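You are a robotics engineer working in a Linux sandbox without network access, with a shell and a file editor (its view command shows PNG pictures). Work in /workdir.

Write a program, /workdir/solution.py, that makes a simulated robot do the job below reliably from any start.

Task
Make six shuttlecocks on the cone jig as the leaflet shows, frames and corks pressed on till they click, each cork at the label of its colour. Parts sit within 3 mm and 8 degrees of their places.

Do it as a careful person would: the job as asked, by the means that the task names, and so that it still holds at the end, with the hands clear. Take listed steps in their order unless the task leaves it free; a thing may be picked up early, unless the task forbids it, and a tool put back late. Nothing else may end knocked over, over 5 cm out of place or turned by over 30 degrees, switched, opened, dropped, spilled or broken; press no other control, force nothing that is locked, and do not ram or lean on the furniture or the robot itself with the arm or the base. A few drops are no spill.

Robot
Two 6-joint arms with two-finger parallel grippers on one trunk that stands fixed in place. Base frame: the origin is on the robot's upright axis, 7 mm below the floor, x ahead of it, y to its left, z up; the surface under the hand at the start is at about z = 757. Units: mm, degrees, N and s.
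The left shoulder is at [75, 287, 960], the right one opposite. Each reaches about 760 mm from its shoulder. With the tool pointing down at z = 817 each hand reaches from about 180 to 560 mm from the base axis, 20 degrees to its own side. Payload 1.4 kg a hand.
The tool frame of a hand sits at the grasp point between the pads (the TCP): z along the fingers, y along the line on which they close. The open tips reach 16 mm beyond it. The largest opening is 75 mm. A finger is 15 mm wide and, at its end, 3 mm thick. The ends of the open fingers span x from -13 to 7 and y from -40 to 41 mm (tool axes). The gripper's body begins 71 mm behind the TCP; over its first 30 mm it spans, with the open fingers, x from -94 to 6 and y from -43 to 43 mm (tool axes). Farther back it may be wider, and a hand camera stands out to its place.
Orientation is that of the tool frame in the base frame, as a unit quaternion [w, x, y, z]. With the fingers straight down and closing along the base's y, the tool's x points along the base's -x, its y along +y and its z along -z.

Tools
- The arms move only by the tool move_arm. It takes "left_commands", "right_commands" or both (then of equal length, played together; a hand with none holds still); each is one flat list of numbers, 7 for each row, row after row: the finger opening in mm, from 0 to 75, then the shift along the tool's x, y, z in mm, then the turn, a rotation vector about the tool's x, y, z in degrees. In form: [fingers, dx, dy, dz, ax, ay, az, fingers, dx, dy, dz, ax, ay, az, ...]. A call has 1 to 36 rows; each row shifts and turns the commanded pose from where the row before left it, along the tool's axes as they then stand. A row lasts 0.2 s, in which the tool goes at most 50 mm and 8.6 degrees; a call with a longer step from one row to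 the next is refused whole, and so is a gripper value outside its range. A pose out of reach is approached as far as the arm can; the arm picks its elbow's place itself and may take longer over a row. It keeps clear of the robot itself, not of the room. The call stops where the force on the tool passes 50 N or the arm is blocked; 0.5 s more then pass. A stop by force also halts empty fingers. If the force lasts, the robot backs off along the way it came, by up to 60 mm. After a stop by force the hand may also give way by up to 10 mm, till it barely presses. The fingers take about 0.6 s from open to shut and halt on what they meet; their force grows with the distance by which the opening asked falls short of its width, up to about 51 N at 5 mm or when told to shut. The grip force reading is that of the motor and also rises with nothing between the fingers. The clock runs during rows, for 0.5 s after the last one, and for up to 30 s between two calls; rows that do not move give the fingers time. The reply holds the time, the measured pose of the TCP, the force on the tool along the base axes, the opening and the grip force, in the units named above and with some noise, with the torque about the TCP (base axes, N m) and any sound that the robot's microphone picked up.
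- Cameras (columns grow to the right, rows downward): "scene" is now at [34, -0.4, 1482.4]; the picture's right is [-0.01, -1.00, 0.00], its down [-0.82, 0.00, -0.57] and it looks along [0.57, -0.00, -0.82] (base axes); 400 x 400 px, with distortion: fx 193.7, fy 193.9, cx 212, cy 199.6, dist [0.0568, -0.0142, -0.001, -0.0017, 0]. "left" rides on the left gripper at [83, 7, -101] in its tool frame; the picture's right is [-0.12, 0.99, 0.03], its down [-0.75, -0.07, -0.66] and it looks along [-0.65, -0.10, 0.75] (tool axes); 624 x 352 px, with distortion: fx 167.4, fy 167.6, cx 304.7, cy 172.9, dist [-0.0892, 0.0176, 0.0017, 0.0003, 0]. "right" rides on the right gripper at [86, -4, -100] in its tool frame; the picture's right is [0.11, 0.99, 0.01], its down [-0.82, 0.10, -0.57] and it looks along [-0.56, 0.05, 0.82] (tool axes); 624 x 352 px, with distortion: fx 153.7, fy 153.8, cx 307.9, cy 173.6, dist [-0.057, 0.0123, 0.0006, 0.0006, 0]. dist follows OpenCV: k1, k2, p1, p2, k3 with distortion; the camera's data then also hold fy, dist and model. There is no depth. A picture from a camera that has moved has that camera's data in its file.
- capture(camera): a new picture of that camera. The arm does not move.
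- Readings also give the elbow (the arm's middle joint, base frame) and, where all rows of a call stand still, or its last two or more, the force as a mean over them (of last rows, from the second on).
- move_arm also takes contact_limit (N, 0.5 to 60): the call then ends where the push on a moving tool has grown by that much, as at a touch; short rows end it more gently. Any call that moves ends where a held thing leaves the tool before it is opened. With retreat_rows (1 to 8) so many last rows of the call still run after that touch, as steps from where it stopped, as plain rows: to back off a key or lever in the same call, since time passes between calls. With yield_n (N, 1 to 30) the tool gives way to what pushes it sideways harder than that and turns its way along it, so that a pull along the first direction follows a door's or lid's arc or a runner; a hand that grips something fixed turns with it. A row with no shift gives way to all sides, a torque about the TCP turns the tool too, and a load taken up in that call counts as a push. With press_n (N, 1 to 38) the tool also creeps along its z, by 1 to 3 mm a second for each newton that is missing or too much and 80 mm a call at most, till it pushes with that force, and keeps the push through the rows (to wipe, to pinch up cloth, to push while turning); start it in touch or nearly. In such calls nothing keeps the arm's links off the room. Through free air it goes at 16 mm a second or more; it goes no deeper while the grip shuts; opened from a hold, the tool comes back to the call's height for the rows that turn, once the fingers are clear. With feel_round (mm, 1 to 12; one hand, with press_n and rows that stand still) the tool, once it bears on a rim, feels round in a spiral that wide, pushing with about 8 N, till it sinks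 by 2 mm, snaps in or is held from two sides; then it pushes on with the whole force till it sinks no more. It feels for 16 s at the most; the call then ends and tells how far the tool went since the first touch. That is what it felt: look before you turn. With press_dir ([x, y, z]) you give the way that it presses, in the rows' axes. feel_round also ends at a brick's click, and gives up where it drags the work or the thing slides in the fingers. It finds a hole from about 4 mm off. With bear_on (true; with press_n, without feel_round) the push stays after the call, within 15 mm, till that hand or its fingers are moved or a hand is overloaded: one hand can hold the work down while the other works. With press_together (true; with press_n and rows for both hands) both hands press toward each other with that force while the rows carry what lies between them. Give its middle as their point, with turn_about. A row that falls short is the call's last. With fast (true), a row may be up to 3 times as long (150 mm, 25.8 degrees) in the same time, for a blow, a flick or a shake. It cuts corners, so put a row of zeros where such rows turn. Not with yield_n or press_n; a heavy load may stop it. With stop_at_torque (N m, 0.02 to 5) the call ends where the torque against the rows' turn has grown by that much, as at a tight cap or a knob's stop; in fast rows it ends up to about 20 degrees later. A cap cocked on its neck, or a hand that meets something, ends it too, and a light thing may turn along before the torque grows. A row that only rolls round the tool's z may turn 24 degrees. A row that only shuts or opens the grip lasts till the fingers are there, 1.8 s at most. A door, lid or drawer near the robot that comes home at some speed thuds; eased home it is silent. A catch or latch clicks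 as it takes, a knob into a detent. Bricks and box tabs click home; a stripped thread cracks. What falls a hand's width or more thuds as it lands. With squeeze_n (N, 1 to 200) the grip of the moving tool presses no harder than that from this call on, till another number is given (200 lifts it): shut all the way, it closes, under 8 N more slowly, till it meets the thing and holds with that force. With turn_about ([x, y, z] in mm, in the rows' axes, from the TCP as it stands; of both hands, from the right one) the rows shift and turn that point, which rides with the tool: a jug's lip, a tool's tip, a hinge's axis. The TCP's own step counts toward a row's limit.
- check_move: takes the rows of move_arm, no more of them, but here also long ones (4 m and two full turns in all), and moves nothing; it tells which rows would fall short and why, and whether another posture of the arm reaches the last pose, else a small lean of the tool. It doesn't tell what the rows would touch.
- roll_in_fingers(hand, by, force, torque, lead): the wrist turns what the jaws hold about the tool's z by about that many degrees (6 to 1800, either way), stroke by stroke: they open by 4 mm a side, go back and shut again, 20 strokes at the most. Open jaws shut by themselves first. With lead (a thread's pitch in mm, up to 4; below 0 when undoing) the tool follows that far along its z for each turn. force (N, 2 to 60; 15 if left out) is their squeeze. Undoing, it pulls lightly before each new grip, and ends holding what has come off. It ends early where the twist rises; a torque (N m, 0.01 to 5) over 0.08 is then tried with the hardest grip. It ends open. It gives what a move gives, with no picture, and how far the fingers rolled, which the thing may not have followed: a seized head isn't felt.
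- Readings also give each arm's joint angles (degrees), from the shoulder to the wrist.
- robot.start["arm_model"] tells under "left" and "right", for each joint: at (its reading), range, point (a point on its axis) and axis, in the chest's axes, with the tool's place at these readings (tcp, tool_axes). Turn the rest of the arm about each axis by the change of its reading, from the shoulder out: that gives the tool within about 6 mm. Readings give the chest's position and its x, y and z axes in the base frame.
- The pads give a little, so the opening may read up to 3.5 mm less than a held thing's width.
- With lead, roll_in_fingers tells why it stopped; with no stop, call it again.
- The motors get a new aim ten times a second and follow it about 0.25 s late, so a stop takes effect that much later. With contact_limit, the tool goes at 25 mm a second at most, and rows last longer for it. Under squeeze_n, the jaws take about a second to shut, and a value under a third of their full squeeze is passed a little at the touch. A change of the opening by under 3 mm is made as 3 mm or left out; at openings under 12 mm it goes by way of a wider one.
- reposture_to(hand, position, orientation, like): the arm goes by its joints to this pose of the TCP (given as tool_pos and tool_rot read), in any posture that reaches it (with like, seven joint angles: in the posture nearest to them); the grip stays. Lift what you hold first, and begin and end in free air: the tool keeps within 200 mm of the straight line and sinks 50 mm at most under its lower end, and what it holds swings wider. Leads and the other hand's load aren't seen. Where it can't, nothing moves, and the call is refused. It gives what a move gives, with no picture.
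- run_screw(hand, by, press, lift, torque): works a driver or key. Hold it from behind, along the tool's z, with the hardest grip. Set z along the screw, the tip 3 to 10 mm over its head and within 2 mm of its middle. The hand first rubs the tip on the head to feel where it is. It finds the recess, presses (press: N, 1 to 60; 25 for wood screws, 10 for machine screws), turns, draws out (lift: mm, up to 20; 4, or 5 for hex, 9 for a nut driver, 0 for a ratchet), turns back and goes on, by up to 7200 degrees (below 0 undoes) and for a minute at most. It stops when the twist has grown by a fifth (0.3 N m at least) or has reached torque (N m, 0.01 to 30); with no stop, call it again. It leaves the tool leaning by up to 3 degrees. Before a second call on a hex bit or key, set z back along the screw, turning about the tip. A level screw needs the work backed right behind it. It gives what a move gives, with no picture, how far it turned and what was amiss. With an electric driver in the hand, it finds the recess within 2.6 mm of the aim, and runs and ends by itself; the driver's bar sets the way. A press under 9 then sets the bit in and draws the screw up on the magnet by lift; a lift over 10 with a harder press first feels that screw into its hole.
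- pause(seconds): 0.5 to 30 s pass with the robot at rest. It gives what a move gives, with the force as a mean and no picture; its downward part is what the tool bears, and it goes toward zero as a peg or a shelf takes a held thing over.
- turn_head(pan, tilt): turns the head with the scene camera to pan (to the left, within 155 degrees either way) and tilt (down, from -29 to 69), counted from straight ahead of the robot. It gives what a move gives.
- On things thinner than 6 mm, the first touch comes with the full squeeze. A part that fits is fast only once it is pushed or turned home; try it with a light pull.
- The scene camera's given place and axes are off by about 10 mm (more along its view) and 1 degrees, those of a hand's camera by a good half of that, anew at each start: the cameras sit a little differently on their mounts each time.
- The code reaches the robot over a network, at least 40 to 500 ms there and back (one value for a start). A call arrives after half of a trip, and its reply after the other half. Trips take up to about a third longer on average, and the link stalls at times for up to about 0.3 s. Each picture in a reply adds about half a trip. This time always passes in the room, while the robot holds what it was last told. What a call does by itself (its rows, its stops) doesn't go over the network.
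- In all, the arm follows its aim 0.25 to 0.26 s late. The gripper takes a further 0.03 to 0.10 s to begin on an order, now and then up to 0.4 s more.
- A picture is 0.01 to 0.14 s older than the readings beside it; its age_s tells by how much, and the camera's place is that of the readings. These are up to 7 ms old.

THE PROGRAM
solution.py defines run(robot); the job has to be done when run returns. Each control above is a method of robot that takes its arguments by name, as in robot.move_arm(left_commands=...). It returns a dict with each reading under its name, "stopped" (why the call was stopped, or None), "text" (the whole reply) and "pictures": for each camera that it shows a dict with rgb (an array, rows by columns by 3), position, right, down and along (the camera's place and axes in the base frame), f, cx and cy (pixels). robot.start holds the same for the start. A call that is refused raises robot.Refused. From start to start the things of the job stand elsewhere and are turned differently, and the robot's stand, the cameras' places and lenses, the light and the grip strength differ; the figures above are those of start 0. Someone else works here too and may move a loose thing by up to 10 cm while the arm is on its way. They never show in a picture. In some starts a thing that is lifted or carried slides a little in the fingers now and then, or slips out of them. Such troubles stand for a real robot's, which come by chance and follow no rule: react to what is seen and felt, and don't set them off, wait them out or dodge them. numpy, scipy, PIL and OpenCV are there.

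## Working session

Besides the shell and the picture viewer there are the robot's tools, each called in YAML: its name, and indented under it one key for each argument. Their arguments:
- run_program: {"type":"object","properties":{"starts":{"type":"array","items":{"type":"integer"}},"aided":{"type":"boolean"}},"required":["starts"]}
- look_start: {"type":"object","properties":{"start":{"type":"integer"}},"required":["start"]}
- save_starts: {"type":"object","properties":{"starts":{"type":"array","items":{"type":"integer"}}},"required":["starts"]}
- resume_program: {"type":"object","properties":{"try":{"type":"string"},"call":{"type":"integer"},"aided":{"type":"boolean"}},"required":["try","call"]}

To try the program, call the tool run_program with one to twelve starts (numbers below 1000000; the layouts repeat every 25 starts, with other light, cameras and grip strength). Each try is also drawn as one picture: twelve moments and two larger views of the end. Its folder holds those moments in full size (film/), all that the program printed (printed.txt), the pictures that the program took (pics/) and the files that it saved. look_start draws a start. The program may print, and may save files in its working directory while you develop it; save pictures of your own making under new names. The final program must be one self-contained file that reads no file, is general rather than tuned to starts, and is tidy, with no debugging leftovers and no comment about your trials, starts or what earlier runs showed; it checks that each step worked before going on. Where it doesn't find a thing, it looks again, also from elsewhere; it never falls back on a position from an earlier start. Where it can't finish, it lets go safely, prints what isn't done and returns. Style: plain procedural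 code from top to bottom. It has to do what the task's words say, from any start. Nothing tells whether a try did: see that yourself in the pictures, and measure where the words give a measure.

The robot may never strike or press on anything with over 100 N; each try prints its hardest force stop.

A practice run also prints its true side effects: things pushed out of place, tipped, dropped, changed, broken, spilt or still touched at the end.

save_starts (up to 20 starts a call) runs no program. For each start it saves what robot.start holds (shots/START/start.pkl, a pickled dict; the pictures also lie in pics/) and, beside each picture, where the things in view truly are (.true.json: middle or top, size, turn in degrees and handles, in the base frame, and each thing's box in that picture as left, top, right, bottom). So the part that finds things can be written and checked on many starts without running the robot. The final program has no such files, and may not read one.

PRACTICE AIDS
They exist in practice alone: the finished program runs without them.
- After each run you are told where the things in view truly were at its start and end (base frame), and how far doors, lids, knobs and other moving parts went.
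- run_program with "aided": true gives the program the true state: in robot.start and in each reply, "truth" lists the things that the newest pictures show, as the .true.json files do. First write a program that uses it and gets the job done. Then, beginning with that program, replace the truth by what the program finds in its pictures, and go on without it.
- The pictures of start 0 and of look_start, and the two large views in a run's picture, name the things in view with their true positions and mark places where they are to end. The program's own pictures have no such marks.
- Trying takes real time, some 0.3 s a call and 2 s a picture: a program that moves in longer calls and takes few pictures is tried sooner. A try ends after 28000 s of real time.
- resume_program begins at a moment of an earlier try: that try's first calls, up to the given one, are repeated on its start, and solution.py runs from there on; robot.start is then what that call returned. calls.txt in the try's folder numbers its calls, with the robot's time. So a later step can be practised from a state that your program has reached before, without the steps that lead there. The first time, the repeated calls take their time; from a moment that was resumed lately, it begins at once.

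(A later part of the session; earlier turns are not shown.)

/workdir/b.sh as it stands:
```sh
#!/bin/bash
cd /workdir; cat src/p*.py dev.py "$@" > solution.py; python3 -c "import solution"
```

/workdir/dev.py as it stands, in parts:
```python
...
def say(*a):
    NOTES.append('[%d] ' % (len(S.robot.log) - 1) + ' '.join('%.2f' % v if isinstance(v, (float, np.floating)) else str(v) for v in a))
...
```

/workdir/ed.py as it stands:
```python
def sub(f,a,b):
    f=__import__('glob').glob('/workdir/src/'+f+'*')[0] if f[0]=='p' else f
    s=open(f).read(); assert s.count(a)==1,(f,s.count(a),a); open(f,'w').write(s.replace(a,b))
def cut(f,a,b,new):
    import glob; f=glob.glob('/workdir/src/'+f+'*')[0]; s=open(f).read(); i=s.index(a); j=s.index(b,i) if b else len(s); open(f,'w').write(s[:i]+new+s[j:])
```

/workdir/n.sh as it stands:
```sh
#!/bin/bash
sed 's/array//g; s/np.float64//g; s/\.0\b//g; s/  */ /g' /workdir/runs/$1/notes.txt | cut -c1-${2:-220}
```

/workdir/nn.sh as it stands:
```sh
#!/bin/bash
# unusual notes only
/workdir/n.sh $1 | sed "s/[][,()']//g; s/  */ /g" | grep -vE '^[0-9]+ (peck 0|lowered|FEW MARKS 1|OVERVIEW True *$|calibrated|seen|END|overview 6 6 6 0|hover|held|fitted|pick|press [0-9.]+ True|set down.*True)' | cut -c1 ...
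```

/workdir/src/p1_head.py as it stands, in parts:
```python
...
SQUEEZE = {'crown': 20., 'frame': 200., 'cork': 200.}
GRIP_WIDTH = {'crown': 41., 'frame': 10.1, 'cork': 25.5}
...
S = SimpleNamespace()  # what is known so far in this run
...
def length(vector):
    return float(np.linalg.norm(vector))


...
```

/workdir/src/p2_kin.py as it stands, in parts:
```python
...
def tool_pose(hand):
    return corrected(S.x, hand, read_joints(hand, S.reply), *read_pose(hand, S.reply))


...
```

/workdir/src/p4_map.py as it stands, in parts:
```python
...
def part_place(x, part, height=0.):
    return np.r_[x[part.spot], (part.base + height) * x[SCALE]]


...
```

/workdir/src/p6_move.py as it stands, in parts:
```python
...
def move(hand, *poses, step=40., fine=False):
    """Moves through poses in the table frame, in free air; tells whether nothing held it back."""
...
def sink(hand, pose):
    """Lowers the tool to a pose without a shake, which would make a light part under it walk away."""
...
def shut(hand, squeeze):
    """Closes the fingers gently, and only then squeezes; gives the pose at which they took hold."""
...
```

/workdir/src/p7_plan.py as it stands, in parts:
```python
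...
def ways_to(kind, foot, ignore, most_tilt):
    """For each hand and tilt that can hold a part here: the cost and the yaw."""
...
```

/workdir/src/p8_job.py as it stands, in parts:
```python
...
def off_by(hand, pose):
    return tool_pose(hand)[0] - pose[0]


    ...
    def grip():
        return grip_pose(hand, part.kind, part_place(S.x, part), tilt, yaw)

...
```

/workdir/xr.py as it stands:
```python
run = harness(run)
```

```bash
cd /workdir && for r in 038 039 040 042; do for d in runs/${r}_*; do n=$(basename $d); ./nn.sh $n 120 | grep -E "^[0-9]+ (TAKE|HELD BACK|STOP [^s])" | sed -E 's/([0-9]+\.[0-9])[0-9]*/\1/g' | sed "s/^/$n /"; done; done | awk '{print}' | cut -c1-110 | head -130
```

```text
038_start335 293 TAKE right 20.7 6.1 0.0 20 27.6 1.3 -0.4 -0.3
038_start335 600 TAKE left 15.2 -38.0 0.0 -4 26.7 2.5 -0.4 -1.5
038_start336 125 TAKE left 49.3 -55.9 0.0 -36 44.0 6.6 -1.7 -0.6
038_start336 250 TAKE left 45.7 0.5 0.0 -36 60.4 0.9 -0.5 -1.3
038_start336 286 TAKE left -4.8 100.4 0.0 52 40.0 -1.6 -1.1 -2.3
038_start336 321 TAKE left 52.0 -10.3 0.0 -36 61.0 0. 0.5 -1.2
038_start336 356 TAKE left -4.4 95.9 0.0 52 38.4 -2.7 -0.2 -3.2
038_start336 458 TAKE left 49.0 -0.2 0.0 -36 26.2 -0.1 0.5 -1. 
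038_start336 807 TAKE left 31.8 -31.5 0.0 20 24.8 1.1 -1.1 -0.1
038_start337 106 TAKE left 9.5 -1.4 -0.0 12 39.6 -0. 2.5 -1.8
038_start337 205 HELD BACK 2.9 -4.1 8.5
038_start337 225 HELD BACK 5.4 3.5 25.8
038_start337 324 HELD BACK 1.6 2.5 16.3
038_start337 332 HELD BACK 2.5 1.6 23.9
038_start337 418 HELD BACK 1. 0.8 21.9
038_start337 452 HELD BACK -3.6 2.6 13.7
038_start337 490 HELD BACK 5.6 -1.7 28.8
038_start337 513 HELD BACK 2.9 0.9 25.5
038_start337 587 TAKE left 26.5 -5.0 -0.0 28 26.4 1.4 0.7 -1. 
038_start337 608 HELD BACK 4.4 0.3 25.4
038_start337 638 HELD BACK 5.4 4.8 16.1
038_start337 647 HELD BACK 49.4 -69.9 5.1
038_start337 673 HELD BACK 1.4 1.2 9.8
038_start337 1608 TAKE left 41.2 -33.2 0.0 -36 0.0 0.7 0.5 -2.4
038_start337 1708 TAKE right 11.1 -26.4 -0.0 52 25.7 -2. -1.2 -2.3
038_start337 1810 TAKE right -4.3 7.0 0.0 52 26.1 -1.5 0.5 -2. 
038_start337 1921 TAKE right 1.0 0.2 0.0 52 25.7 -3. -0.3 -3.8
038_start337 2023 TAKE right 3.6 2.6 0.0 52 25.7 -1.6 0.1 -4.6
038_start337 2140 HELD BACK 1.3 3.5 8.6
038_start338 95 TAKE left 9.0 8.1 -0.0 12 40.0 -0.8 -0.2 -2.5
038_start338 371 TAKE left -37.0 -57.1 0.2 52 24.6 -0.1 -2.5 0.4
038_start338 444 TAKE right -46.2 -105.8 0.0 52 0.0 13.5 4.9 9.5
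038_start338 492 TAKE right -40.2 -120.2 0.2 52 25.1 2.5 1.1 0.6
038_start339 161 TAKE right 27.3 1.7 -0.0 28 44.0 3.8 1.3 2.1
038_start339 469 TAKE left -35.9 -31.4 -0.0 52 27.8 0.6 0.3 -0.2
038_start339 691 TAKE left 37.5 21.7 -0.0 20 27.4 1.8 -1. -0.1
038_start340 277 TAKE left 49.4 -32.4 -0.5 52 0.0 2.5 -1.7 -12.7
038_start340 367 TAKE left -24.4 92.0 -0.2 52 42.6 3.2 -3.9 1. 
038_start340 827 TAKE right 57.2 -15.5 -0.2 52 32.2 4.9 1.5 -0.3
038_start340 924 TAKE left -30.9 90.5 -0.2 52 26.7 -2. 0.5 -2. 
038_start340 1118 TAKE right 49.7 26.1 -0.0 -36 27.2 1.3 -0.1 1.1
039_start337 295 TAKE left 54.8 -31.3 0.2 -36 25.7 1.9 -1.4 -0.3
039_start337 488 TAKE right -38.9 95.1 0.0 52 25.4 -1. -1.7 -2.4
039_start337 700 TAKE left -3.6 -112.4 0.0 -4 22.8 11.6 -18.4 7.7
039_start337 975 TAKE right 44.9 -24.0 -0.4 52 45.9 6.8 4.2 -1. 
039_start337 1037 TAKE right -3.4 0.2 -0.0 52 40.9 -1.1 -0.9 -1.7
039_start337 1093 TAKE right 34.7 -1.9 -0.6 20 0.0 1.7 1.2 -12.5
039_start337 1125 TAKE right 20.0 20.5 -0.7 20 0.0 1. 1. -4.3
039_start337 1156 TAKE right 34.1 2.7 -0.6 20 0.0 0.1 0.1 -1.9
039_start337 1187 TAKE right 34.9 2.4 -0.6 20 0.0 0.2 -0.3 -2. 
039_start337 1220 TAKE right 20.4 21.9 -0.7 20 0.0 1.6 -0.9 -3.2
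039_start337 1254 TAKE right 26.4 -5.9 -0.2 -36 0.0 -1.4 -3.9 -1.7
039_start341 308 TAKE right 18.9 3.1 0.0 20 25.4 0.7 0.8 -0.2
039_start341 344 TAKE right 3.7 -19.7 0.2 52 26.5 -1.1 0.2 -2. 
039_start341 402 TAKE left -29.0 85.9 0.0 52 24.7 -1.3 0.2 -2.3
039_start341 738 TAKE right 36.1 5.2 0.0 36 24.8 1.4 1.4 -0.3
039_start342 269 TAKE right 45.4 -24.0 0.2 52 29.7 3.1 0.5 -0.9
039_start342 424 TAKE left 44.2 -89.5 -0.0 -36 27.6 -1.2 0.7 -2.1
039_start342 643 TAKE right 49.0 35.8 0.0 -36 28.0 2.1 0.5 -0.3
039_start342 684 TAKE right -35.8 -107.4 -0.0 52 26.6 -1.5 1.5 -3.3
039_start343 157 TAKE right 49.9 5.5 0.4 52 14.6 3.2 4.7 -8.6
039_start343 181 TAKE left 44.8 2.7 0.0 -36 66.0 5. -1.2 -1.2
039_start343 217 TAKE left 26.9 -79.6 -0.0 -36 43.2 -1.4 0.2 -2.3
039_start344 118 TAKE left 38.3 -53.8 0.2 52 39.8 2.2 -1.2 -4.2
039_start344 151 TAKE left 42.8 -62.0 0.2 52 60.3 2.3 -1.8 -2.5
039_start344 189 TAKE right 38.5 80.1 0.0 -36 44.7 -3. -1. -3.5
039_start344 466 TAKE left 11.2 -26.9 -0.0 12 28.3 -1.2 1.9 -2.7
039_start345 354 TAKE right 35.8 -23.4 0.1 -36 28.2 1.5 0.7 -0.1
039_start345 392 TAKE left 45.9 -9.8 0.0 -36 28.2 1.3 -0.9 1. 
039_start346 280 TAKE left -23.5 54.6 0.0 52 0.0 -0.1 4.4 5.1
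039_start346 313 TAKE left -23.7 48.5 -0.0 52 0.0 0.4 2.6 -7.4
039_start346 341 TAKE left -29.1 -15.4 0.0 52 26.9 0.1 -0.9 0.2
039_start346 560 TAKE left 20.9 42.6 0.0 -36 0.0 -5.8 2.1 9.8
039_start346 618 TAKE left 25.9 50.9 0.0 -36 0.0 -14.4 0.3 25. 
039_start346 676 TAKE right -18.6 122.0 0.0 52 0.0 0.1 -2.6 -3. 
039_start346 735 TAKE right -20.9 120.6 -0.0 52 0.0 -14.4 0.9 38.3
039_start347 147 TAKE right 34.1 59.6 -0.0 -36 63.0 0.8 -0.9 -1.4
039_start347 259 TAKE right -42.8 -119.6 -0.0 52 42.4 -2.5 0. -2.1
039_start347 572 TAKE right 25.4 -37.3 0.6 52 0.0 2. -0.2 -20. 
039_start347 625 TAKE left 50.1 -46.0 0.0 -36 0.0 0.6 -0.2 -2.1
039_start347 682 TAKE left -37.0 -70.6 0.2 52 0.0 0.6 -1. -2.6
039_start347 741 TAKE right 53.0 31.8 -0.2 -36 0.0 0.8 2.2 -2.5
039_start347 800 TAKE right 47.4 30.9 -0.2 -36 0.0 1.6 2.3 -3.3
039_start347 911 TAKE left 47.8 34.1 -0.0 -36 0.0 1.3 -0.9 -0.4
039_start347 1222 TAKE left 48.9 -42.6 0.0 -36 0.0 1.1 -0.7 -0.8
039_start347 1258 TAKE right 47.1 31.5 -0.2 -36 0.0 1.3 1.1 -3.1
039_start347 1294 TAKE right 52.0 30.4 -0.5 -36 0.0 -4.3 -5.3 3. 
039_start347 1381 TAKE left 46.6 33.3 -0.0 -36 0.0 1.9 -0. -0.8
039_start347 1435 TAKE left -39.3 -81.9 0.1 52 14.1 -14. 3.2 -5.5
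039_start347 1468 TAKE left -40.2 -79.4 0.2 52 9.7 -14.8 4.1 -5.4
040_start337 292 TAKE right -1.9 71.1 0.0 52 25.4 -1.6 -0.5 -0.8
040_start337 327 TAKE right 4.2 -0.7 0.0 52 25.7 -0.8 -0.8 -4.2
040_start337 473 TAKE right 12.6 0.1 -0.0 52 25.7 1.4 0.1 -3.1
040_start337 511 TAKE right -41.0 69.1 0.0 52 25.4 -0.5 -0.2 0.6
040_start337 546 TAKE right 13.1 2.5 0.0 52 26.4 -0.6 -0.9 -2.5
040_start337 611 TAKE right 13.4 2.0 -0.0 52 26.4 -0.6 -0.6 -2.1
040_start337 646 TAKE right 12.4 4.2 -0.0 52 25.7 -0.4 -0.1 -4.2
040_start337 681 TAKE right 13.0 3.4 0.0 52 26.1 0.1 -0.2 -2.5
040_start337 949 TAKE right 11.5 0.1 -0.0 52 26.1 -2. -2. -6.
040_start337 984 TAKE right 12.7 -6.1 0.0 52 26.1 0.5 0.3 -2. 
040_start337 1019 TAKE right 11.5 2.4 -0.0 52 26.1 -0.8 -0.1 -3.6
040_start337 1054 TAKE right 11.8 4.2 0.0 52 26.1 0.7 0.4 -2. 
040_start337 1089 TAKE right 12.2 -2.4 -0.0 52 26.1 0.2 0.4 -1.2
040_start337 1124 TAKE right 12.3 -2.2 0.0 52 25.7 0.2 -0.1 -2.1
040_start337 1159 TAKE right 11.0 -7.4 -0.0 52 26.7 -0.5 0.2 -2.5
040_start337 1194 TAKE right 12.3 3.2 -0.0 52 27.1 0. -0.1 -2.4
040_start342 298 TAKE right 50.5 -5.6 0.0 -36 28.7 -0.4 0.4 -3.1
040_start342 410 TAKE left 51.4 -22.2 -0.2 -36 28.3 2.3 -1.9 2.9
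040_start343 159 TAKE left 48.0 35.4 0.0 -36 67.7 -0.5 -0.7 -0.7
040_start343 196 TAKE left 19.2 -85.1 -0.0 -36 0.0 -1.9 -0.4 -2.6
040_start343 224 TAKE left 49.2 -73.3 0.2 -36 43.7 -0.9 0.2 -1.5
040_start343 310 TAKE left -41.2 -97.7 0.0 52 43.0 -0.1 0.4 -0.7
040_start343 524 TAKE left 8.1 5.2 0.0 12 29.3 -2.1 0.9 -3.7
040_start347 142 TAKE left 41.0 -67.8 0.2 -36 57.3 1.6 -1.6 -1.2
040_start347 473 TAKE left 42.8 1.0 -0.2 -36 26.9 -2.1 -3.8 3.1
040_start349 231 TAKE right -19.4 44.9 0.0 52 59.8 0. 0. -3.5
040_start349 330 TAKE right -7.3 -3.0 0.0 52 39.7 -2.2 0.3 -3. 
040_start349 592 TAKE left -38.1 -93.3 -0.0 52 0.0 -2.3 0.5 -1.3
040_start349 631 TAKE left 44.9 52.3 -0.0 -36 25.0 -1.2 -0.5 -1.2
042_start337 293 TAKE right 11.1 -5.0 -0.0 12 25.7 -2.7 -1.1 -3.3
042_start337 415 TAKE right 34.0 21.0 -0.0 32 25.7 1.2 0.4 -0.6
042_start337 505 TAKE right 24.2 -1.3 0.0 24 24.8 -1.3 -0. -1.4
042_start337 540 TAKE right 24.3 1.1 0.0 24 25.7 -0.7 0.8 -1.6
042_start337 575 TAKE right 24.7 4.4 0.0 24 25.4 -2.4 -0. -2.4
042_start337 610 TAKE right 24.4 0.5 -0.0 24 26.1 -0. -0.4 -0.2
042_start337 645 TAKE right 24.4 -0.8 0.0 24 25.7 -1.6 -0.3 -1.6
042_start337 680 TAKE right 25.3 0.0 -0.0 24 26.1 -0.3 0.1 -1.3
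042_start337 892 HELD BACK -0.8 -0.2 11.2
042_start337 894 HELD BACK -1.4 -0.2 11. 
042_start337 898 HELD BACK -2.7 1.9 11.9
```

```bash
cd /workdir && grep -n "def new_part" -A8 src/p*.py && grep -n "def spare_reach" -A14 src/p2_kin.py && grep -n "def take_fallen" -A16 src/p8_job.py | head -20; ls old
```

```text
src/p4_map.py:88:def new_part(kind):
src/p4_map.py-89-    return SimpleNamespace(kind=kind, hue=np.zeros(3), failures=0, relays=0)
src/p4_map.py-90-
src/p4_map.py-91-
src/p4_map.py-92-def enter(part, place, sigma, base=0.):
src/p4_map.py-93-    """Enters a part in the map as standing at this place, with its foot at the height base."""
src/p4_map.py-94-    part.spot = next(spot for spot in S.spots if all(spot != other.spot for other in S.parts))
src/p4_map.py-95-    part.base, part.misses, part.sightings, part.known = base, 0, 0, False
src/p4_map.py-96-    S.parts.append(part)
103:def spare_reach(hand, place, axes):
104-    """How much farther the arm could stretch or fold at this pose; below zero if it can't get there."""
105-    q, spare = joints_for(hand, place, axes)
106-    if np.any(np.abs(q) > JOINT_LIMITS):
107-        return -100.
108-    return min(spare, 64 * max(q[2] - STRAIGHT_ELBOW, 0) ** 2, 4 + 200 * (JOINT_LIMITS[2] - q[2]))
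109-
110-
406:def take_fallen(part, fallen, grip):
407-    """Grips a fallen part and lifts it; tells whether the hand has it."""
408-    hand, above = grip.hand, drawn_back(grip.pose, 40.)
409-    look(hand)
410-    move(hand, above, step=10., fine=True)
411-    sink(hand, grip.pose)
412-    place, axes = shut(hand, SQUEEZE['crown'])
413-    width = S.reply[hand + '_opening']
414-    say('TAKE', hand, tilt_of(axes), yaw_of(axes) - bearing(hand, place), axes[2, 1], grip.tilt, width, off_by(hand, grip.pose))
415-    if width < .6 * GRIP_WIDTH[part.kind]:
416-        set_opening(hand, grip.opening)
417-        move(hand, above, step=10.)
418-        return False
419-    foot = fallen.place - MARK[part.kind] * S.x[SCALE] * fallen.axes[:, 2]
420-    S.held = SimpleNamespace(part=part, width=width, foot=(foot - place) @ axes, slid=0.,
421-                             axes=axes.T @ fallen.axes, carry=tool_axes(0, grip.tilt))
422-    S.held.imprint = take_imprint(capture(hand), *held_in_camera(hand))
base.py
e1.py
e2.py
e3.py
final028.py
kin.py
src016
src017
src020b
src026
src027
src034
src036
src041
t1.py
t10.py
t11.py
t2.py
t3.py
t4.py
t5.py
t6.py
t7.py
t8.py
t9.py
tools_list.py
vis.py
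```

```bash
cd /workdir && cat src/p5_scene.py
```

```text
# ---------------------------------------------------------------- overview from the head camera

def table_points(view, height):
    """For every pixel, the point at this height over the table that it shows."""
    eye, axes = camera_pose(S.x, view)
    ways = view.lens.rays @ axes.T
    return eye[:2] + ways[..., :2] * (height - eye[2]) / np.minimum(ways[..., 2:], -.01)


def sample(view, image, points):
    """The values that an image of this view has at points in the table frame."""
    eye, axes = camera_pose(S.x, view)
    u, v = np.moveaxis(pixel(view.lens, (points - eye) @ axes), -1, 0)
    return ndimage.map_coordinates(image.astype(np.float32), [v, u], order=1, mode='nearest')


def mesh(xs, ys, height):
    return np.stack(np.meshgrid(xs, ys, [height], indexing='ij'), -1)[:, :, 0]


def greenness_of(view):
    """How green each pixel is, from 0 for grey to 1 for the table, and the table's colour."""
    def green(rgb):
        return np.log(rgb[..., 1] ** 2 / rgb[..., 0] / rgb[..., 2])

    x, y = np.moveaxis(table_points(view, 0.), -1, 0)
    smooth = blur(view.rgb, .8) + 1
    middle = smooth[(x > 280) & (x < 700) & (y > -550) & (y < 350)]
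    colour, grey = np.median(middle, 0), np.percentile(green(middle), 12)
    return (green(smooth) - grey) / (green(colour) - grey), colour


def split_table(view):
    """Masks of the bare green table and of its whole top, and the table's colour."""
    greenness, colour = greenness_of(view)
    within = inland(table_points(view, 0.)).min(-1) > 4
    bare = within & (greenness > .55) & (blur(view.rgb[..., 1], .8) > .2 * colour[1])
    blobs, _ = ndimage.label(ndimage.binary_opening(bare, iterations=2))
    largest = blobs == np.argmax(np.bincount(blobs.ravel())[1:]) + 1
    top = np.zeros(bare.shape, np.uint8)
    cv2.fillConvexPoly(top, cv2.convexHull(cv2.findNonZero(largest.astype(np.uint8))), 1)
    return bare & (top > 0), top > 0, colour


def fit_plate(view, dark):
    """The scale and the jig's place and turn with which its plate best covers a dark area."""
    grid = mesh(np.arange(150, 900, 4), np.arange(-480, 500, 4), PLATE_TOP)
    plan, options = sample(view, dark, grid), []
    for turn in np.radians(np.arange(-20, 21, 2)):
        for scale in np.arange(.88, 1.15, .03):
            points = mesh(np.arange(-200, 201, 4), np.arange(-220, 221, 4), 0) @ rot([0, 0, turn]) / scale
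            model = np.float32(np.all(np.abs(points[..., :2]) < PLATE_HALF, -1))
            _, score, _, (column, row) = cv2.minMaxLoc(cv2.matchTemplate(plan - .42, model, cv2.TM_CCORR))
            options.append((score, turn, scale, *grid[row + 50, column + 55, :2]))
    _, turn, scale, *middle = max(options)
    return scale, np.r_[middle - rot([0, 0, turn])[:2, :2] @ PLATE_MIDDLE, turn]


def find_jig(view):
    """Enters the dark plate in the map; tells whether its cones and labels are seen there."""
    (greenness, colour), options = greenness_of(view), []
    for shade in (.6, .85, 1.2):
        guess = fit_plate(view, np.clip(1 - greenness, 0, 1) * (blur(view.rgb[..., 1], .8) < shade * colour[1]))
        S.x[SCALE], S.x[JIG] = guess
        shifts = [length(pixel(view.lens, mark.fit.centre) - pixel(view.lens, mark.centre))
                  for mark in match_marks(view, free_pixels(view)) if mark.found]
        options.append((sum(1 / (5 + shift) for shift in shifts), len(shifts), guess))
    _, count, (S.x[SCALE], S.x[JIG]) = max(options, key=lambda option: option[0])
    return count >= 6


def inland(points):
    """How far points lie inside the table's near edge and inside its left edge."""
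    return (points[..., :2] - S.corner) @ S.table_axes * [1, -1]


def find_edges(view):
    """Notes the table's near left corner and the directions of its edges."""
    def edge(points, steps):
        profile = sample(view, greenness, middle + points).mean(1)
        fall = profile[:-4] - profile[4:]
        return fall.max(), steps[2 + np.argmax(fall)]

    greenness, middle, options = np.clip(greenness_of(view)[0], 0, 1.2), np.r_[S.x[JIG][:2], 0], []
    nearer, leftward = np.arange(-120, -400, -3), np.arange(220, 560, 3)
    for turn in np.radians(np.arange(-14, 14.1, .5)):
        axes = rot([0, 0, turn])
        near = edge(mesh(nearer, np.arange(-520, 250, 12), 0) @ axes.T, nearer)
        left = edge(mesh(np.arange(-160, 280, 10), leftward, 0).swapaxes(0, 1) @ axes.T, leftward)
        options.append((near[0] + left[0], turn, near[1], left[1]))
    _, turn, *corner = max(options)
    S.table_axes = rot([0, 0, turn])[:2, :2]
    S.corner = middle[:2] + S.table_axes @ corner


def on_leaflet(along, height):
    return S.leaflet.foot + S.leaflet.axes @ [height * np.tan(LEAFLET_LEAN), along, height]


def find_leaflet(view, bare, pale):
    """Notes the foot line and the width of the standing leaflet."""
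    blobs, _ = ndimage.label(ndimage.binary_opening(ndimage.binary_fill_holes(pale), np.ones((3, 25))))
    sheet = blobs == np.argmax(np.bincount(blobs.ravel(), minlength=2)[1:]) + 1
    columns = np.flatnonzero(sheet.any(0))
    foot = table_points(view, 0.)[len(sheet) - 1 - np.argmax(sheet[::-1, columns], 0), columns]
    pairs = [(a, b) for a in foot[::4] for b in foot[::4] if a[1] - b[1] > 150]
    if not pairs:
        return
    foot = foot[max((np.abs((foot - a) @ unit((b - a)[::-1] * [1, -1])) < 7 for a, b in pairs), key=np.sum)]
    slope = np.polyfit(foot[:, 1], foot[:, 0], 1)[0]
    S.leaflet = SimpleNamespace(foot=np.r_[foot.mean(0), 0], axes=rot([0, 0, -np.arctan(slope)]))
    steps, ends = np.arange(150, 270, 2), []
    for side in (1, -1):
        points = np.array([[on_leaflet(side * along, height) for height in range(6, 110, 4)] for along in steps])
        green = sample(view, bare, points).mean(1)
        ends.append(side * steps[np.argmin(np.cumsum(np.minimum(green, .6) - .15))])
    S.leaflet.foot, S.leaflet.half_width = on_leaflet(np.mean(ends), 0), (ends[0] - ends[1]) / 2


def find_surroundings(view):
    find_edges(view)
    bare, top, colour = split_table(view)
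    find_leaflet(view, bare, top & ~bare & (blur(view.rgb[..., 0], .6) > 1.25 * colour[0]))


def whiteness(view):
    """How much paler than the bare table each pixel is; zero off the table and on the fixtures."""
    bare, top, colour = split_table(view)
    red = view.rgb[..., 0]
    ground = blur(red * bare, 5) / (blur(bare.astype(np.float32), 5) + 1e-3)
    ratio = colour[0] / colour[1]
    greyness = cv2.dilate(blur(red - ratio * view.rgb[..., 1], .8), disc_kernel(1)) / (1 - ratio)
    pale = np.minimum(red - ground, 1.5 * greyness) / np.sqrt(np.maximum(ground, 10) * colour[0])
    free = cv2.erode(top.astype(np.uint8), disc_kernel(1))
    eye, axes = camera_pose(S.x, view)
    plate = [on_jig(S.x, np.r_[PLATE_MIDDLE + PLATE_HALF * [a, b], PLATE_TOP]) for a in (-1, 1) for b in (-1, 1)]
    hide(free, pixel(view.lens, (plate - eye) @ axes), 0)
    for mark in landmarks():
        if mark.seat:
            hide(free, outline(view.lens, mark.shape, (mark_places(S.x, [mark])[0] - eye) @ axes, axes.T), 1)
    for hand in HANDS:
        place, turn = tool_pose(hand)
        hide(free, pixel(view.lens, (place + hand_balls(hand, S.opening[hand])[:-4, :3] @ turn.T - eye) @ axes), 0)
    if S.leaflet:
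        sheet = [on_leaflet(side * S.leaflet.half_width, height) for side in (-1, 1) for height in (0, 290)]
        hide(free, pixel(view.lens, (sheet - eye) @ axes), 1)
    return (np.maximum(pale, 0) * free).astype(np.float32)


def spot_parts(view, pale):
    """Explains the pale blobs of a picture as standing parts; gives (likeness, kind, place)."""
    eye, axes = camera_pose(S.x, view)
    pale, spotted = pale.copy(), []
    for _ in range(40):
        _, peak, _, uv = cv2.minMaxLoc(blur(pale, 2.5))
        if peak < .12:
            break
        padded, options = cv2.copyMakeBorder(pale, 6, 6, 6, 6, cv2.BORDER_CONSTANT), []
        for kind in KINDS:
            shape = shape_of(kind)
            centre = (np.r_[on_level(view, uv, HEIGHT[kind] / 2)[:2], MARK[kind] * S.x[SCALE]] - eye) @ axes
            rows, columns = window(view.lens, outline(view.lens, shape, centre, axes.T), 3)
            model = template(draw(shape, view.lens.rays[rows, columns], centre, axes.T))
            area = padded[rows.start:rows.stop + 12, columns.start:columns.stop + 12]
            _, likeness, _, shift = cv2.minMaxLoc(cv2.matchTemplate(area, model, cv2.TM_CCOEFF_NORMED))
            gain = cv2.matchTemplate(area, model, cv2.TM_CCORR)[shift[1], shift[0]] / length(model)
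            shift = np.array(shift) - 6
            place = on_level(view, pixel(view.lens, centre) + shift, MARK[kind] * S.x[SCALE])
            options.append((gain * likeness, likeness, kind, place, outline(view.lens, shape, centre, axes.T) + shift))
        _, likeness, kind, place, pixels = max(options, key=lambda option: option[0])
        spotted.append((likeness, kind, place))
        hide(pale, pixels, 1)
        cv2.circle(pale, uv, 2, 0, -1)
    return sorted(spotted, key=lambda spot: -spot[0])


# ---------------------------------------------------------------- finding parts that have fallen

def leaning(heading, lean):
    return rot([0, 0, np.radians(heading)]) @ rot([0, np.radians(lean), 0])


def depth_of(kind, axis):
    """How far the lowest point of a part lies under its mark when its axis points this way."""
    rings = [ring for layer in shape_of(kind) for ring in (layer[1:3], layer[3:5])]
    return max(radius * length(axis[:2]) - height * axis[2] for radius, height in rings) * S.x[SCALE]


def ground_under(places):
    """The points of the jig's plate or of the table that lie under places."""
    on_plate = (places - on_jig(S.x, np.r_[PLATE_MIDDLE, 0])) @ rot([0, 0, S.x[JIG][2]]) / S.x[SCALE]
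    return np.c_[places[:, :2], np.all(np.abs(on_plate[:, :2]) < PLATE_HALF, 1) * PLATE_TOP * S.x[SCALE]]


def unmapped_edges(view):
    """A picture's edges, as vectors toward their pale side, without those of the mapped parts."""
    (eye, axes), free, marks = camera_pose(S.x, view), free_pixels(view), landmarks()
    for mark, place in zip(marks, mark_places(S.x, marks)):
        if (mark.part and mark.part.sightings or mark.seat and mark.seat.level) and (place - eye) @ axes[:, 2] > 20:
            hide(free, outline(view.lens, mark.shape, (place - eye) @ axes, axes.T))
    image = np.log(blur(cv2.morphologyEx(view.rgb.min(2), cv2.MORPH_CLOSE, disc_kernel(2)), 1.3) + 12)
    slopes = np.dstack(np.gradient(image)[::-1])
    slopes *= (free / np.hypot(np.linalg.norm(slopes, axis=2), .04))[..., None]
    return SimpleNamespace(lens=view.lens, eye=eye, axes=axes, slopes=slopes)


def contour_match(sights, kind, places, axes):
    """How clearly pictures show a part's contour, for each of some places close to one another."""
    scores = np.zeros(len(places))
    for sight in sights:
        centres = (places - sight.eye) @ sight.axes
        middle = centres.mean(0)
        hull = cv2.convexHull(np.float32(outline(sight.lens, shape_of(kind), middle, sight.axes.T @ axes)))[:, 0]
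        sides = np.tile(np.roll(hull, -1, 0) - hull, (3, 1))
        lengths = np.linalg.norm(sides, axis=1) + 1e-6
        points = np.tile(hull, (3, 1)) + sides * np.repeat([[.17], [.5], [.83]], len(hull), 0)
        points = np.float32(points + pixel(sight.lens, centres)[:, None] - pixel(sight.lens, middle))
        inward = (cv2.remap(sight.slopes, points, None, cv2.INTER_LINEAR) * sides[:, ::-1]) @ [-1, 1] / lengths
        scores += np.maximum(inward, 0) ** 3 @ lengths / lengths.sum() * (middle[2] > 30) / len(sights)
    return scores


def refine(sights, kind, place, axes):
    """Shifts and turns a fallen part till its contour matches the pictures best."""
    def posed(change):
        return place + change[:3], axes @ rot(np.r_[change[3:] / 25, 0] * (kind != 'cork'))

    def misfit(change):
        new_place, new_axes = posed(change)
        return 2e-4 * change @ change - contour_match(sights, kind, new_place[None], new_axes)[0]

    best = minimize(misfit, np.zeros(5), method='Nelder-Mead', options=dict(initial_simplex=3 * np.eye(6, 5), xatol=.1))
    return SimpleNamespace(kind=kind, score=-best.fun, place=posed(best.x)[0], axes=posed(best.x)[1])


def find_fallen(sights, kind, around, reach):
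    """The place and the axes of a part that best explain the unmapped edges near a place."""
    options, near = [], mesh(*[np.arange(-14, 15, 2)] * 2, 0).reshape(-1, 3)
    for tile in mesh(*[np.arange(-reach, reach + 1, 30)] * 2, 0).reshape(-1, 3):
        ground = ground_under(around + tile + near)
        possible = off_leaflet(ground + 25 * UP) > 5
        for lean, step in LEANS[:1] if kind == 'cork' else LEANS:
            for axes in (leaning(heading, lean) for heading in range(0, 360, step)):
                places = ground + depth_of(kind, axes[:, 2]) * UP
                scores = contour_match(sights, kind, places, axes) * possible
                options.append((scores.max(), places[np.argmax(scores)], axes))
    options.sort(key=lambda option: -option[0])
    return max((refine(sights, kind, place, axes) for _, place, axes in options[:12]), key=lambda fallen: fallen.score)
```

```bash
cd /workdir && cp -r src old/src042 && cat > e22.py <<'EOF'
from ed import sub, cut
sub('p8', """    move(hand, above, step=10., fine=True)
    sink(hand, grip.pose)
    place, axes = shut(hand, SQUEEZE['crown'])
    width = S.reply[hand + '_opening']
""", """    if move(hand, above, step=10., fine=True):
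        sink(hand, grip.pose)
    around = length(off_by(hand, grip.pose)) < 10
    place, axes = shut(hand, SQUEEZE['crown']) if around else tool_pose(hand)
    width = S.reply[hand + '_opening']
""")
sub('p8', "    if width < .6 * GRIP_WIDTH[part.kind]:\n", "    if not around or width < .6 * GRIP_WIDTH[part.kind]:\n")
sub('p4', "failures=0, relays=0)", "failures=0, relays=0, barred=[])")
sub('p8', """        say('BAD WIDTH', width, around)
""", """        say('BAD WIDTH', width, around)
        if S.astray[hand]:
            part.barred.append((hand, tilt))
""")
sub('p7', """    return ways_to(part.kind, part_place(S.x, part), [part], 60)
""", """    \"\"\"The ways to take a part; those like one on which the arm was stopped cost more.\"\"\"
    ways = ways_to(part.kind, part_place(S.x, part), [part], 60)
    return {(hand, tilt): (cost + sum(40 for way in part.barred if way[0] == hand and abs(way[1] - tilt) < 6), yaw)
            for (hand, tilt), (cost, yaw) in ways.items()}
""")
EOF
python3 e22.py && ./b.sh xdrop.py xr.py && echo built
```

```text
built
```

run_program:
  starts: [337,342,352,353,354,355]
  aided: true

```text
start 337: the program ran to its end; ended at 1928 s after 786 calls; force stops 0; side effects: none; picture: runs/043_start337/film.png
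truly, at the start (base frame, mm): feather crown middle [414.0, 243.0, 768.0], turned -161.0 degrees; feather crown middle [294.0, 144.0, 768.0], turned 63.0 degrees; feather crown middle [305.0, 333.0, 768.0], turned -126.0 degrees; feather crown middle [658.0, 326.0, 768.0], turned -31.0 degrees; feather crown middle [538.0, 284.0, 768.0], turned -24.0 degrees; feather crown middle [654.0, -297.0, 768.0], turned 160.0 degrees; nylon frame middle [305.0, -67.0, 769.0], turned -127.0 degrees; green-striped cork middle [272.0, -237.0, 760.0], turned -64.0 degrees; nylon frame middle [291.0, -186.0, 769.0], turned 86.0 degrees; green-striped cork middle [420.0, -356.0, 760.0], turned -57.0 degrees; nylon frame middle [527.0, 367.0, 769.0], turned -16.0 degrees; blue-striped cork middle [419.0, -445.0, 760.0], turned 65.0 degrees; nylon frame middle [472.0, -254.0, 769.0], turned 167.0 degrees; blue-striped cork middle [269.0, -288.0, 760.0], turned -49.0 degrees; nylon frame middle [567.0, -73.0, 769.0], turned 128.0 degrees; red-striped cork middle [315.0, -454.0, 760.0], turned 121.0 degrees
truly, at the end (base frame, mm): feather crown middle [494.0, 29.0, 782.0], turned 149.0 degrees; feather crown middle [485.0, -62.0, 782.0], turned 32.0 degrees; feather crown middle [417.0, 128.0, 782.0], turned -157.0 degrees; feather crown middle [400.0, -53.0, 782.0], turned -98.0 degrees; feather crown middle [504.0, 121.0, 782.0], turned -36.0 degrees; feather crown middle [408.0, 38.0, 782.0], turned -134.0 degrees; nylon frame middle [417.0, 128.0, 817.0], turned -83.0 degrees; green-striped cork middle [504.0, 121.0, 842.0], turned -19.0 degrees; nylon frame middle [485.0, -62.0, 817.0], turned 89.0 degrees; green-striped cork middle [417.0, 128.0, 842.0], turned 1.0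 degrees; nylon frame middle [504.0, 121.0, 817.0], turned -44.0 degrees; blue-striped cork middle [494.0, 29.0, 842.0], turned 125.0 degrees; nylon frame middle [408.0, 38.0, 817.0], turned -158.0 degrees; blue-striped cork middle [408.0, 38.0, 842.0], turned -35.0 degrees; nylon frame middle [494.0, 29.0, 817.0], turned 141.0 degrees; red-striped cork middle [400.0, -53.0, 842.0], turned -162.0 degrees

start 342: the program ran to its end; ended at 1821 s after 818 calls; force stops 0; side effects: none; picture: runs/043_start342/film.png
truly, at the start (base frame, mm): feather crown middle [584.0, 373.0, 779.0], turned -56.0 degrees; feather crown middle [409.0, 388.0, 779.0], turned -66.0 degrees; feather crown middle [497.0, -238.0, 779.0], turned -157.0 degrees; feather crown middle [554.0, 250.0, 779.0], turned -106.0 degrees; feather crown middle [687.0, 306.0, 779.0], turned 106.0 degrees; feather crown middle [418.0, 255.0, 779.0], turned -143.0 degrees; nylon frame middle [362.0, -110.0, 779.0], turned 101.0 degrees; green-striped cork middle [522.0, -353.0, 770.0], turned -113.0 degrees; nylon frame middle [390.0, 91.0, 779.0], turned -65.0 degrees; green-striped cork middle [587.0, -361.0, 770.0], turned -25.0 degrees; nylon frame middle [494.0, -156.0, 779.0], turned -93.0 degrees; blue-striped cork middle [427.0, -295.0, 770.0], turned -10.0 degrees; nylon frame middle [417.0, -214.0, 779.0], turned -32.0 degrees; blue-striped cork middle [316.0, -157.0, 770.0], turned 78.0 degrees; nylon frame middle [643.0, -207.0, 779.0], turned 123.0 degrees; red-striped cork middle [481.0, -329.0, 770.0], turned 136.0 degrees
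truly, at the end (base frame, mm): feather crown middle [604.0, 41.0, 795.0], turned -95.0 degrees; feather crown middle [615.0, 143.0, 795.0], turned -102.0 degrees; feather crown middle [593.0, -63.0, 795.0], turned -139.0 degrees; feather crown middle [518.0, 153.0, 795.0], turned -118.0 degrees; feather crown middle [496.0, -52.0, 795.0], turned 21.0 degrees; feather crown middle [508.0, 50.0, 795.0], turned -161.0 degrees; nylon frame middle [615.0, 143.0, 834.0], turned 140.0 degrees; green-striped cork middle [615.0, 143.0, 863.0], turned -29.0 degrees; nylon frame middle [508.0, 50.0, 834.0], turned -63.0 degrees; green-striped cork middle [518.0, 153.0, 863.0], turned 34.0 degrees; nylon frame middle [496.0, -52.0, 834.0], turned -79.0 degrees; blue-striped cork middle [508.0, 50.0, 863.0], turned 28.0 degrees; nylon frame middle [604.0, 41.0, 834.0], turned -4.0 degrees; blue-striped cork middle [604.0, 41.0, 863.0], turned 114.0 degrees; nylon frame middle [518.0, 153.0, 834.0], turned 71.0 degrees; red-striped cork middle [593.0, -63.0, 863.0], turned 164.0 degrees

start 352: the program ran to its end; ended at 3020 s after 1127 calls; force stops 0; side effects: batch cork was dropped, not set down; picture: runs/043_start352/film.png
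truly, at the start (base frame, mm): feather crown middle [445.0, -274.0, 770.0], turned -156.0 degrees; feather crown middle [311.0, 379.0, 770.0], turned -154.0 degrees; feather crown middle [341.0, 180.0, 770.0], turned -154.0 degrees; feather crown middle [468.0, -194.0, 770.0], turned -53.0 degrees; feather crown middle [321.0, 262.0, 770.0], turned 44.0 degrees; feather crown middle [615.0, 395.0, 770.0], turned 119.0 degrees; nylon frame middle [352.0, -186.0, 770.0], turned 24.0 degrees; green-striped cork middle [581.0, -438.0, 761.0], turned -76.0 degrees; nylon frame middle [310.0, -273.0, 770.0], turned -142.0 degrees; green-striped cork middle [315.0, -443.0, 761.0], turned 119.0 degrees; nylon frame middle [491.0, 314.0, 770.0], turned 23.0 degrees; blue-striped cork middle [358.0, -396.0, 761.0], turned 64.0 degrees; nylon frame middle [352.0, 40.0, 770.0], turned -66.0 degrees; blue-striped cork middle [609.0, -318.0, 761.0], turned -101.0 degrees; nylon frame middle [624.0, -164.0, 770.0], turned -118.0 degrees; red-striped cork middle [549.0, -378.0, 761.0], turned 144.0 degrees
truly, at the end (base frame, mm): feather crown middle [569.0, -61.0, 785.0], turned -140.0 degrees; feather crown middle [574.0, 138.0, 785.0], turned -180.0 degrees; feather crown middle [571.0, 39.0, 785.0], turned -160.0 degrees; feather crown middle [474.0, -59.0, 785.0], turned -32.0 degrees; feather crown middle [479.0, 142.0, 785.0], turned 33.0 degrees; feather crown middle [477.0, 41.0, 785.0], turned -50.0 degrees; nylon frame middle [474.0, -59.0, 823.0], turned 35.0 degrees; green-striped cork middle [574.0, 138.0, 851.0], turned 20.0 degrees; nylon frame middle [477.0, 41.0, 823.0], turned -73.0 degrees; green-striped cork middle [479.0, 142.0, 851.0], turned -138.0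 degrees; nylon frame middle [574.0, 138.0, 823.0], turned 12.0 degrees; blue-striped cork middle [477.0, 41.0, 851.0], turned 121.0 degrees; nylon frame middle [479.0, 142.0, 823.0], turned -45.0 degrees; blue-striped cork middle [610.0, -259.0, 761.0], turned -95.0 degrees; nylon frame middle [831.0, -133.0, 769.0], turned -34.0 degrees; red-striped cork middle [569.0, -61.0, 851.0], turned 178.0 degrees
Not done: the far cone at the blue label lacks its frame, cork.

start 353: the program ran to its end; ended at 1856 s after 826 calls; force stops 0; side effects: none; picture: runs/043_start353/film.png
truly, at the start (base frame, mm): feather crown middle [294.0, 140.0, 772.0], turned -115.0 degrees; feather crown middle [426.0, 286.0, 772.0], turned -79.0 degrees; feather crown middle [271.0, -124.0, 772.0], turned 162.0 degrees; feather crown middle [525.0, -184.0, 772.0], turned -84.0 degrees; feather crown middle [523.0, 257.0, 772.0], turned -169.0 degrees; feather crown middle [701.0, 335.0, 772.0], turned 60.0 degrees; nylon frame middle [336.0, -167.0, 772.0], turned -148.0 degrees; green-striped cork middle [622.0, -235.0, 764.0], turned -89.0 degrees; nylon frame middle [345.0, -271.0, 772.0], turned -161.0 degrees; green-striped cork middle [375.0, -370.0, 764.0], turned 25.0 degrees; nylon frame middle [302.0, 259.0, 772.0], turned -115.0 degrees; blue-striped cork middle [359.0, -320.0, 764.0], turned -135.0 degrees; nylon frame middle [448.0, -307.0, 772.0], turned -74.0 degrees; blue-striped cork middle [268.0, -373.0, 764.0], turned 47.0 degrees; nylon frame middle [445.0, -156.0, 772.0], turned -2.0 degrees; red-striped cork middle [514.0, -438.0, 764.0], turned -115.0 degrees
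truly, at the end (base frame, mm): feather crown middle [513.0, 118.0, 786.0], turned -103.0 degrees; feather crown middle [511.0, 27.0, 786.0], turned -117.0 degrees; feather crown middle [427.0, 119.0, 786.0], turned -155.0 degrees; feather crown middle [509.0, -64.0, 786.0], turned -74.0 degrees; feather crown middle [426.0, 28.0, 786.0], turned 161.0 degrees; feather crown middle [425.0, -61.0, 786.0], turned 5.0 degrees; nylon frame middle [509.0, -64.0, 820.0], turned -145.0 degrees; green-striped cork middle [513.0, 118.0, 845.0], turned -25.0 degrees; nylon frame middle [511.0, 27.0, 820.0], turned 174.0 degrees; green-striped cork middle [427.0, 119.0, 845.0], turned 86.0 degrees; nylon frame middle [427.0, 119.0, 820.0], turned 139.0 degrees; blue-striped cork middle [511.0, 27.0, 845.0], turned -95.0 degrees; nylon frame middle [425.0, -61.0, 820.0], turned -38.0 degrees; blue-striped cork middle [426.0, 28.0, 845.0], turned -174.0 degrees; nylon frame middle [426.0, 28.0, 820.0], turned 21.0 degrees; red-striped cork middle [509.0, -64.0, 845.0], turned -69.0 degrees

start 354: the program ran to its end; ended at 3479 s after 1476 calls; force stops 0; side effects: none; picture: runs/043_start354/film.png
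truly, at the start (base frame, mm): feather crown middle [342.0, 232.0, 769.0], turned -137.0 degrees; feather crown middle [434.0, 405.0, 769.0], turned 128.0 degrees; feather crown middle [623.0, -128.0, 769.0], turned -147.0 degrees; feather crown middle [529.0, -233.0, 769.0], turned 124.0 degrees; feather crown middle [500.0, 261.0, 769.0], turned 160.0 degrees; feather crown middle [641.0, 205.0, 769.0], turned 84.0 degrees; nylon frame middle [322.0, -76.0, 769.0], turned -96.0 degrees; green-striped cork middle [417.0, -258.0, 761.0], turned -12.0 degrees; nylon frame middle [303.0, -152.0, 769.0], turned -116.0 degrees; green-striped cork middle [357.0, -312.0, 761.0], turned 9.0 degrees; nylon frame middle [398.0, -93.0, 769.0], turned 178.0 degrees; blue-striped cork middle [593.0, -252.0, 761.0], turned -17.0 degrees; nylon frame middle [448.0, -111.0, 769.0], turned -39.0 degrees; blue-striped cork middle [698.0, -297.0, 761.0], turned -3.0 degrees; nylon frame middle [316.0, 44.0, 769.0], turned -56.0 degrees; red-striped cork middle [528.0, -315.0, 761.0], turned -171.0 degrees
truly, at the end (base frame, mm): feather crown middle [466.0, 83.0, 782.0], turned -152.0 degrees; feather crown middle [469.0, 173.0, 782.0], turned 94.0 degrees; feather crown middle [547.0, -9.0, 782.0], turned -132.0 degrees; feather crown middle [463.0, -6.0, 782.0], turned 152.0 degrees; feather crown middle [554.0, 171.0, 782.0], turned 148.0 degrees; feather crown middle [552.0, 80.0, 782.0], turned 64.0 degrees; nylon frame middle [469.0, 173.0, 816.0], turned 51.0 degrees; green-striped cork middle [554.0, 171.0, 841.0], turned 64.0 degrees; nylon frame middle [466.0, 83.0, 816.0], turned -89.0 degrees; green-striped cork middle [321.0, 79.0, 762.0], turned 44.0 degrees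; nylon frame middle [554.0, 171.0, 816.0], turned -147.0 degrees; blue-striped cork middle [466.0, 83.0, 841.0], turned 20.0 degrees; nylon frame middle [463.0, -6.0, 816.0], turned -28.0 degrees; blue-striped cork middle [552.0, 80.0, 841.0], turned 71.0 degrees; nylon frame middle [552.0, 80.0, 816.0], turned -130.0 degrees; red-striped cork middle [463.0, -6.0, 841.0], turned -133.0 degrees
Not done: the near cone at the green label lacks its cork.

start 355: the program ran to its end; ended at 2801 s after 991 calls; force stops 0; side effects: none; picture: runs/043_start355/film.png
truly, at the start (base frame, mm): feather crown middle [367.0, -40.0, 760.0], turned 16.0 degrees; feather crown middle [417.0, 110.0, 760.0], turned -27.0 degrees; feather crown middle [592.0, 178.0, 760.0], turned -2.0 degrees; feather crown middle [508.0, -177.0, 760.0], turned 94.0 degrees; feather crown middle [550.0, 278.0, 760.0], turned 84.0 degrees; feather crown middle [760.0, 312.0, 760.0], turned 137.0 degrees; nylon frame middle [497.0, 337.0, 760.0], turned 165.0 degrees; green-striped cork middle [478.0, -323.0, 752.0], turned -140.0 degrees; nylon frame middle [397.0, -342.0, 760.0], turned 10.0 degrees; green-striped cork middle [360.0, -280.0, 752.0], turned 12.0 degrees; nylon frame middle [433.0, -141.0, 760.0], turned -20.0 degrees; blue-striped cork middle [426.0, -420.0, 752.0], turned -13.0 degrees; nylon frame middle [407.0, -268.0, 760.0], turned -102.0 degrees; blue-striped cork middle [672.0, -420.0, 752.0], turned 64.0 degrees; nylon frame middle [593.0, -227.0, 760.0], turned -34.0 degrees; red-striped cork middle [480.0, -474.0, 752.0], turned -112.0 degrees
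truly, at the end (base frame, mm): feather crown middle [520.0, -88.0, 774.0], turned 0.0 degrees; feather crown middle [604.0, -91.0, 774.0], turned -59.0 degrees; feather crown middle [611.0, 86.0, 774.0], turned -11.0 degrees; feather crown middle [607.0, -3.0, 774.0], turned 103.0 degrees; feather crown middle [527.0, 89.0, 774.0], turned 61.0 degrees; feather crown middle [524.0, 1.0, 774.0], turned -139.0 degrees; nylon frame middle [527.0, 89.0, 807.0], turned 166.0 degrees; green-striped cork middle [611.0, 86.0, 832.0], turned -69.0 degrees; nylon frame middle [520.0, -88.0, 807.0], turned 40.0 degrees; green-striped cork middle [527.0, 89.0, 832.0], turned 73.0 degrees; nylon frame middle [611.0, 86.0, 807.0], turned 93.0 degrees; blue-striped cork middle [524.0, 1.0, 832.0], turned 37.0 degrees; nylon frame middle [524.0, 1.0, 807.0], turned -74.0 degrees; blue-striped cork middle [672.0, -420.0, 752.0], turned 64.0 degrees; nylon frame middle [604.0, -91.0, 807.0], turned -22.0 degrees; red-striped cork middle [604.0, -91.0, 832.0], turned -69.0 degrees
Not done: the far cone at the blue label lacks its frame, cork.
```

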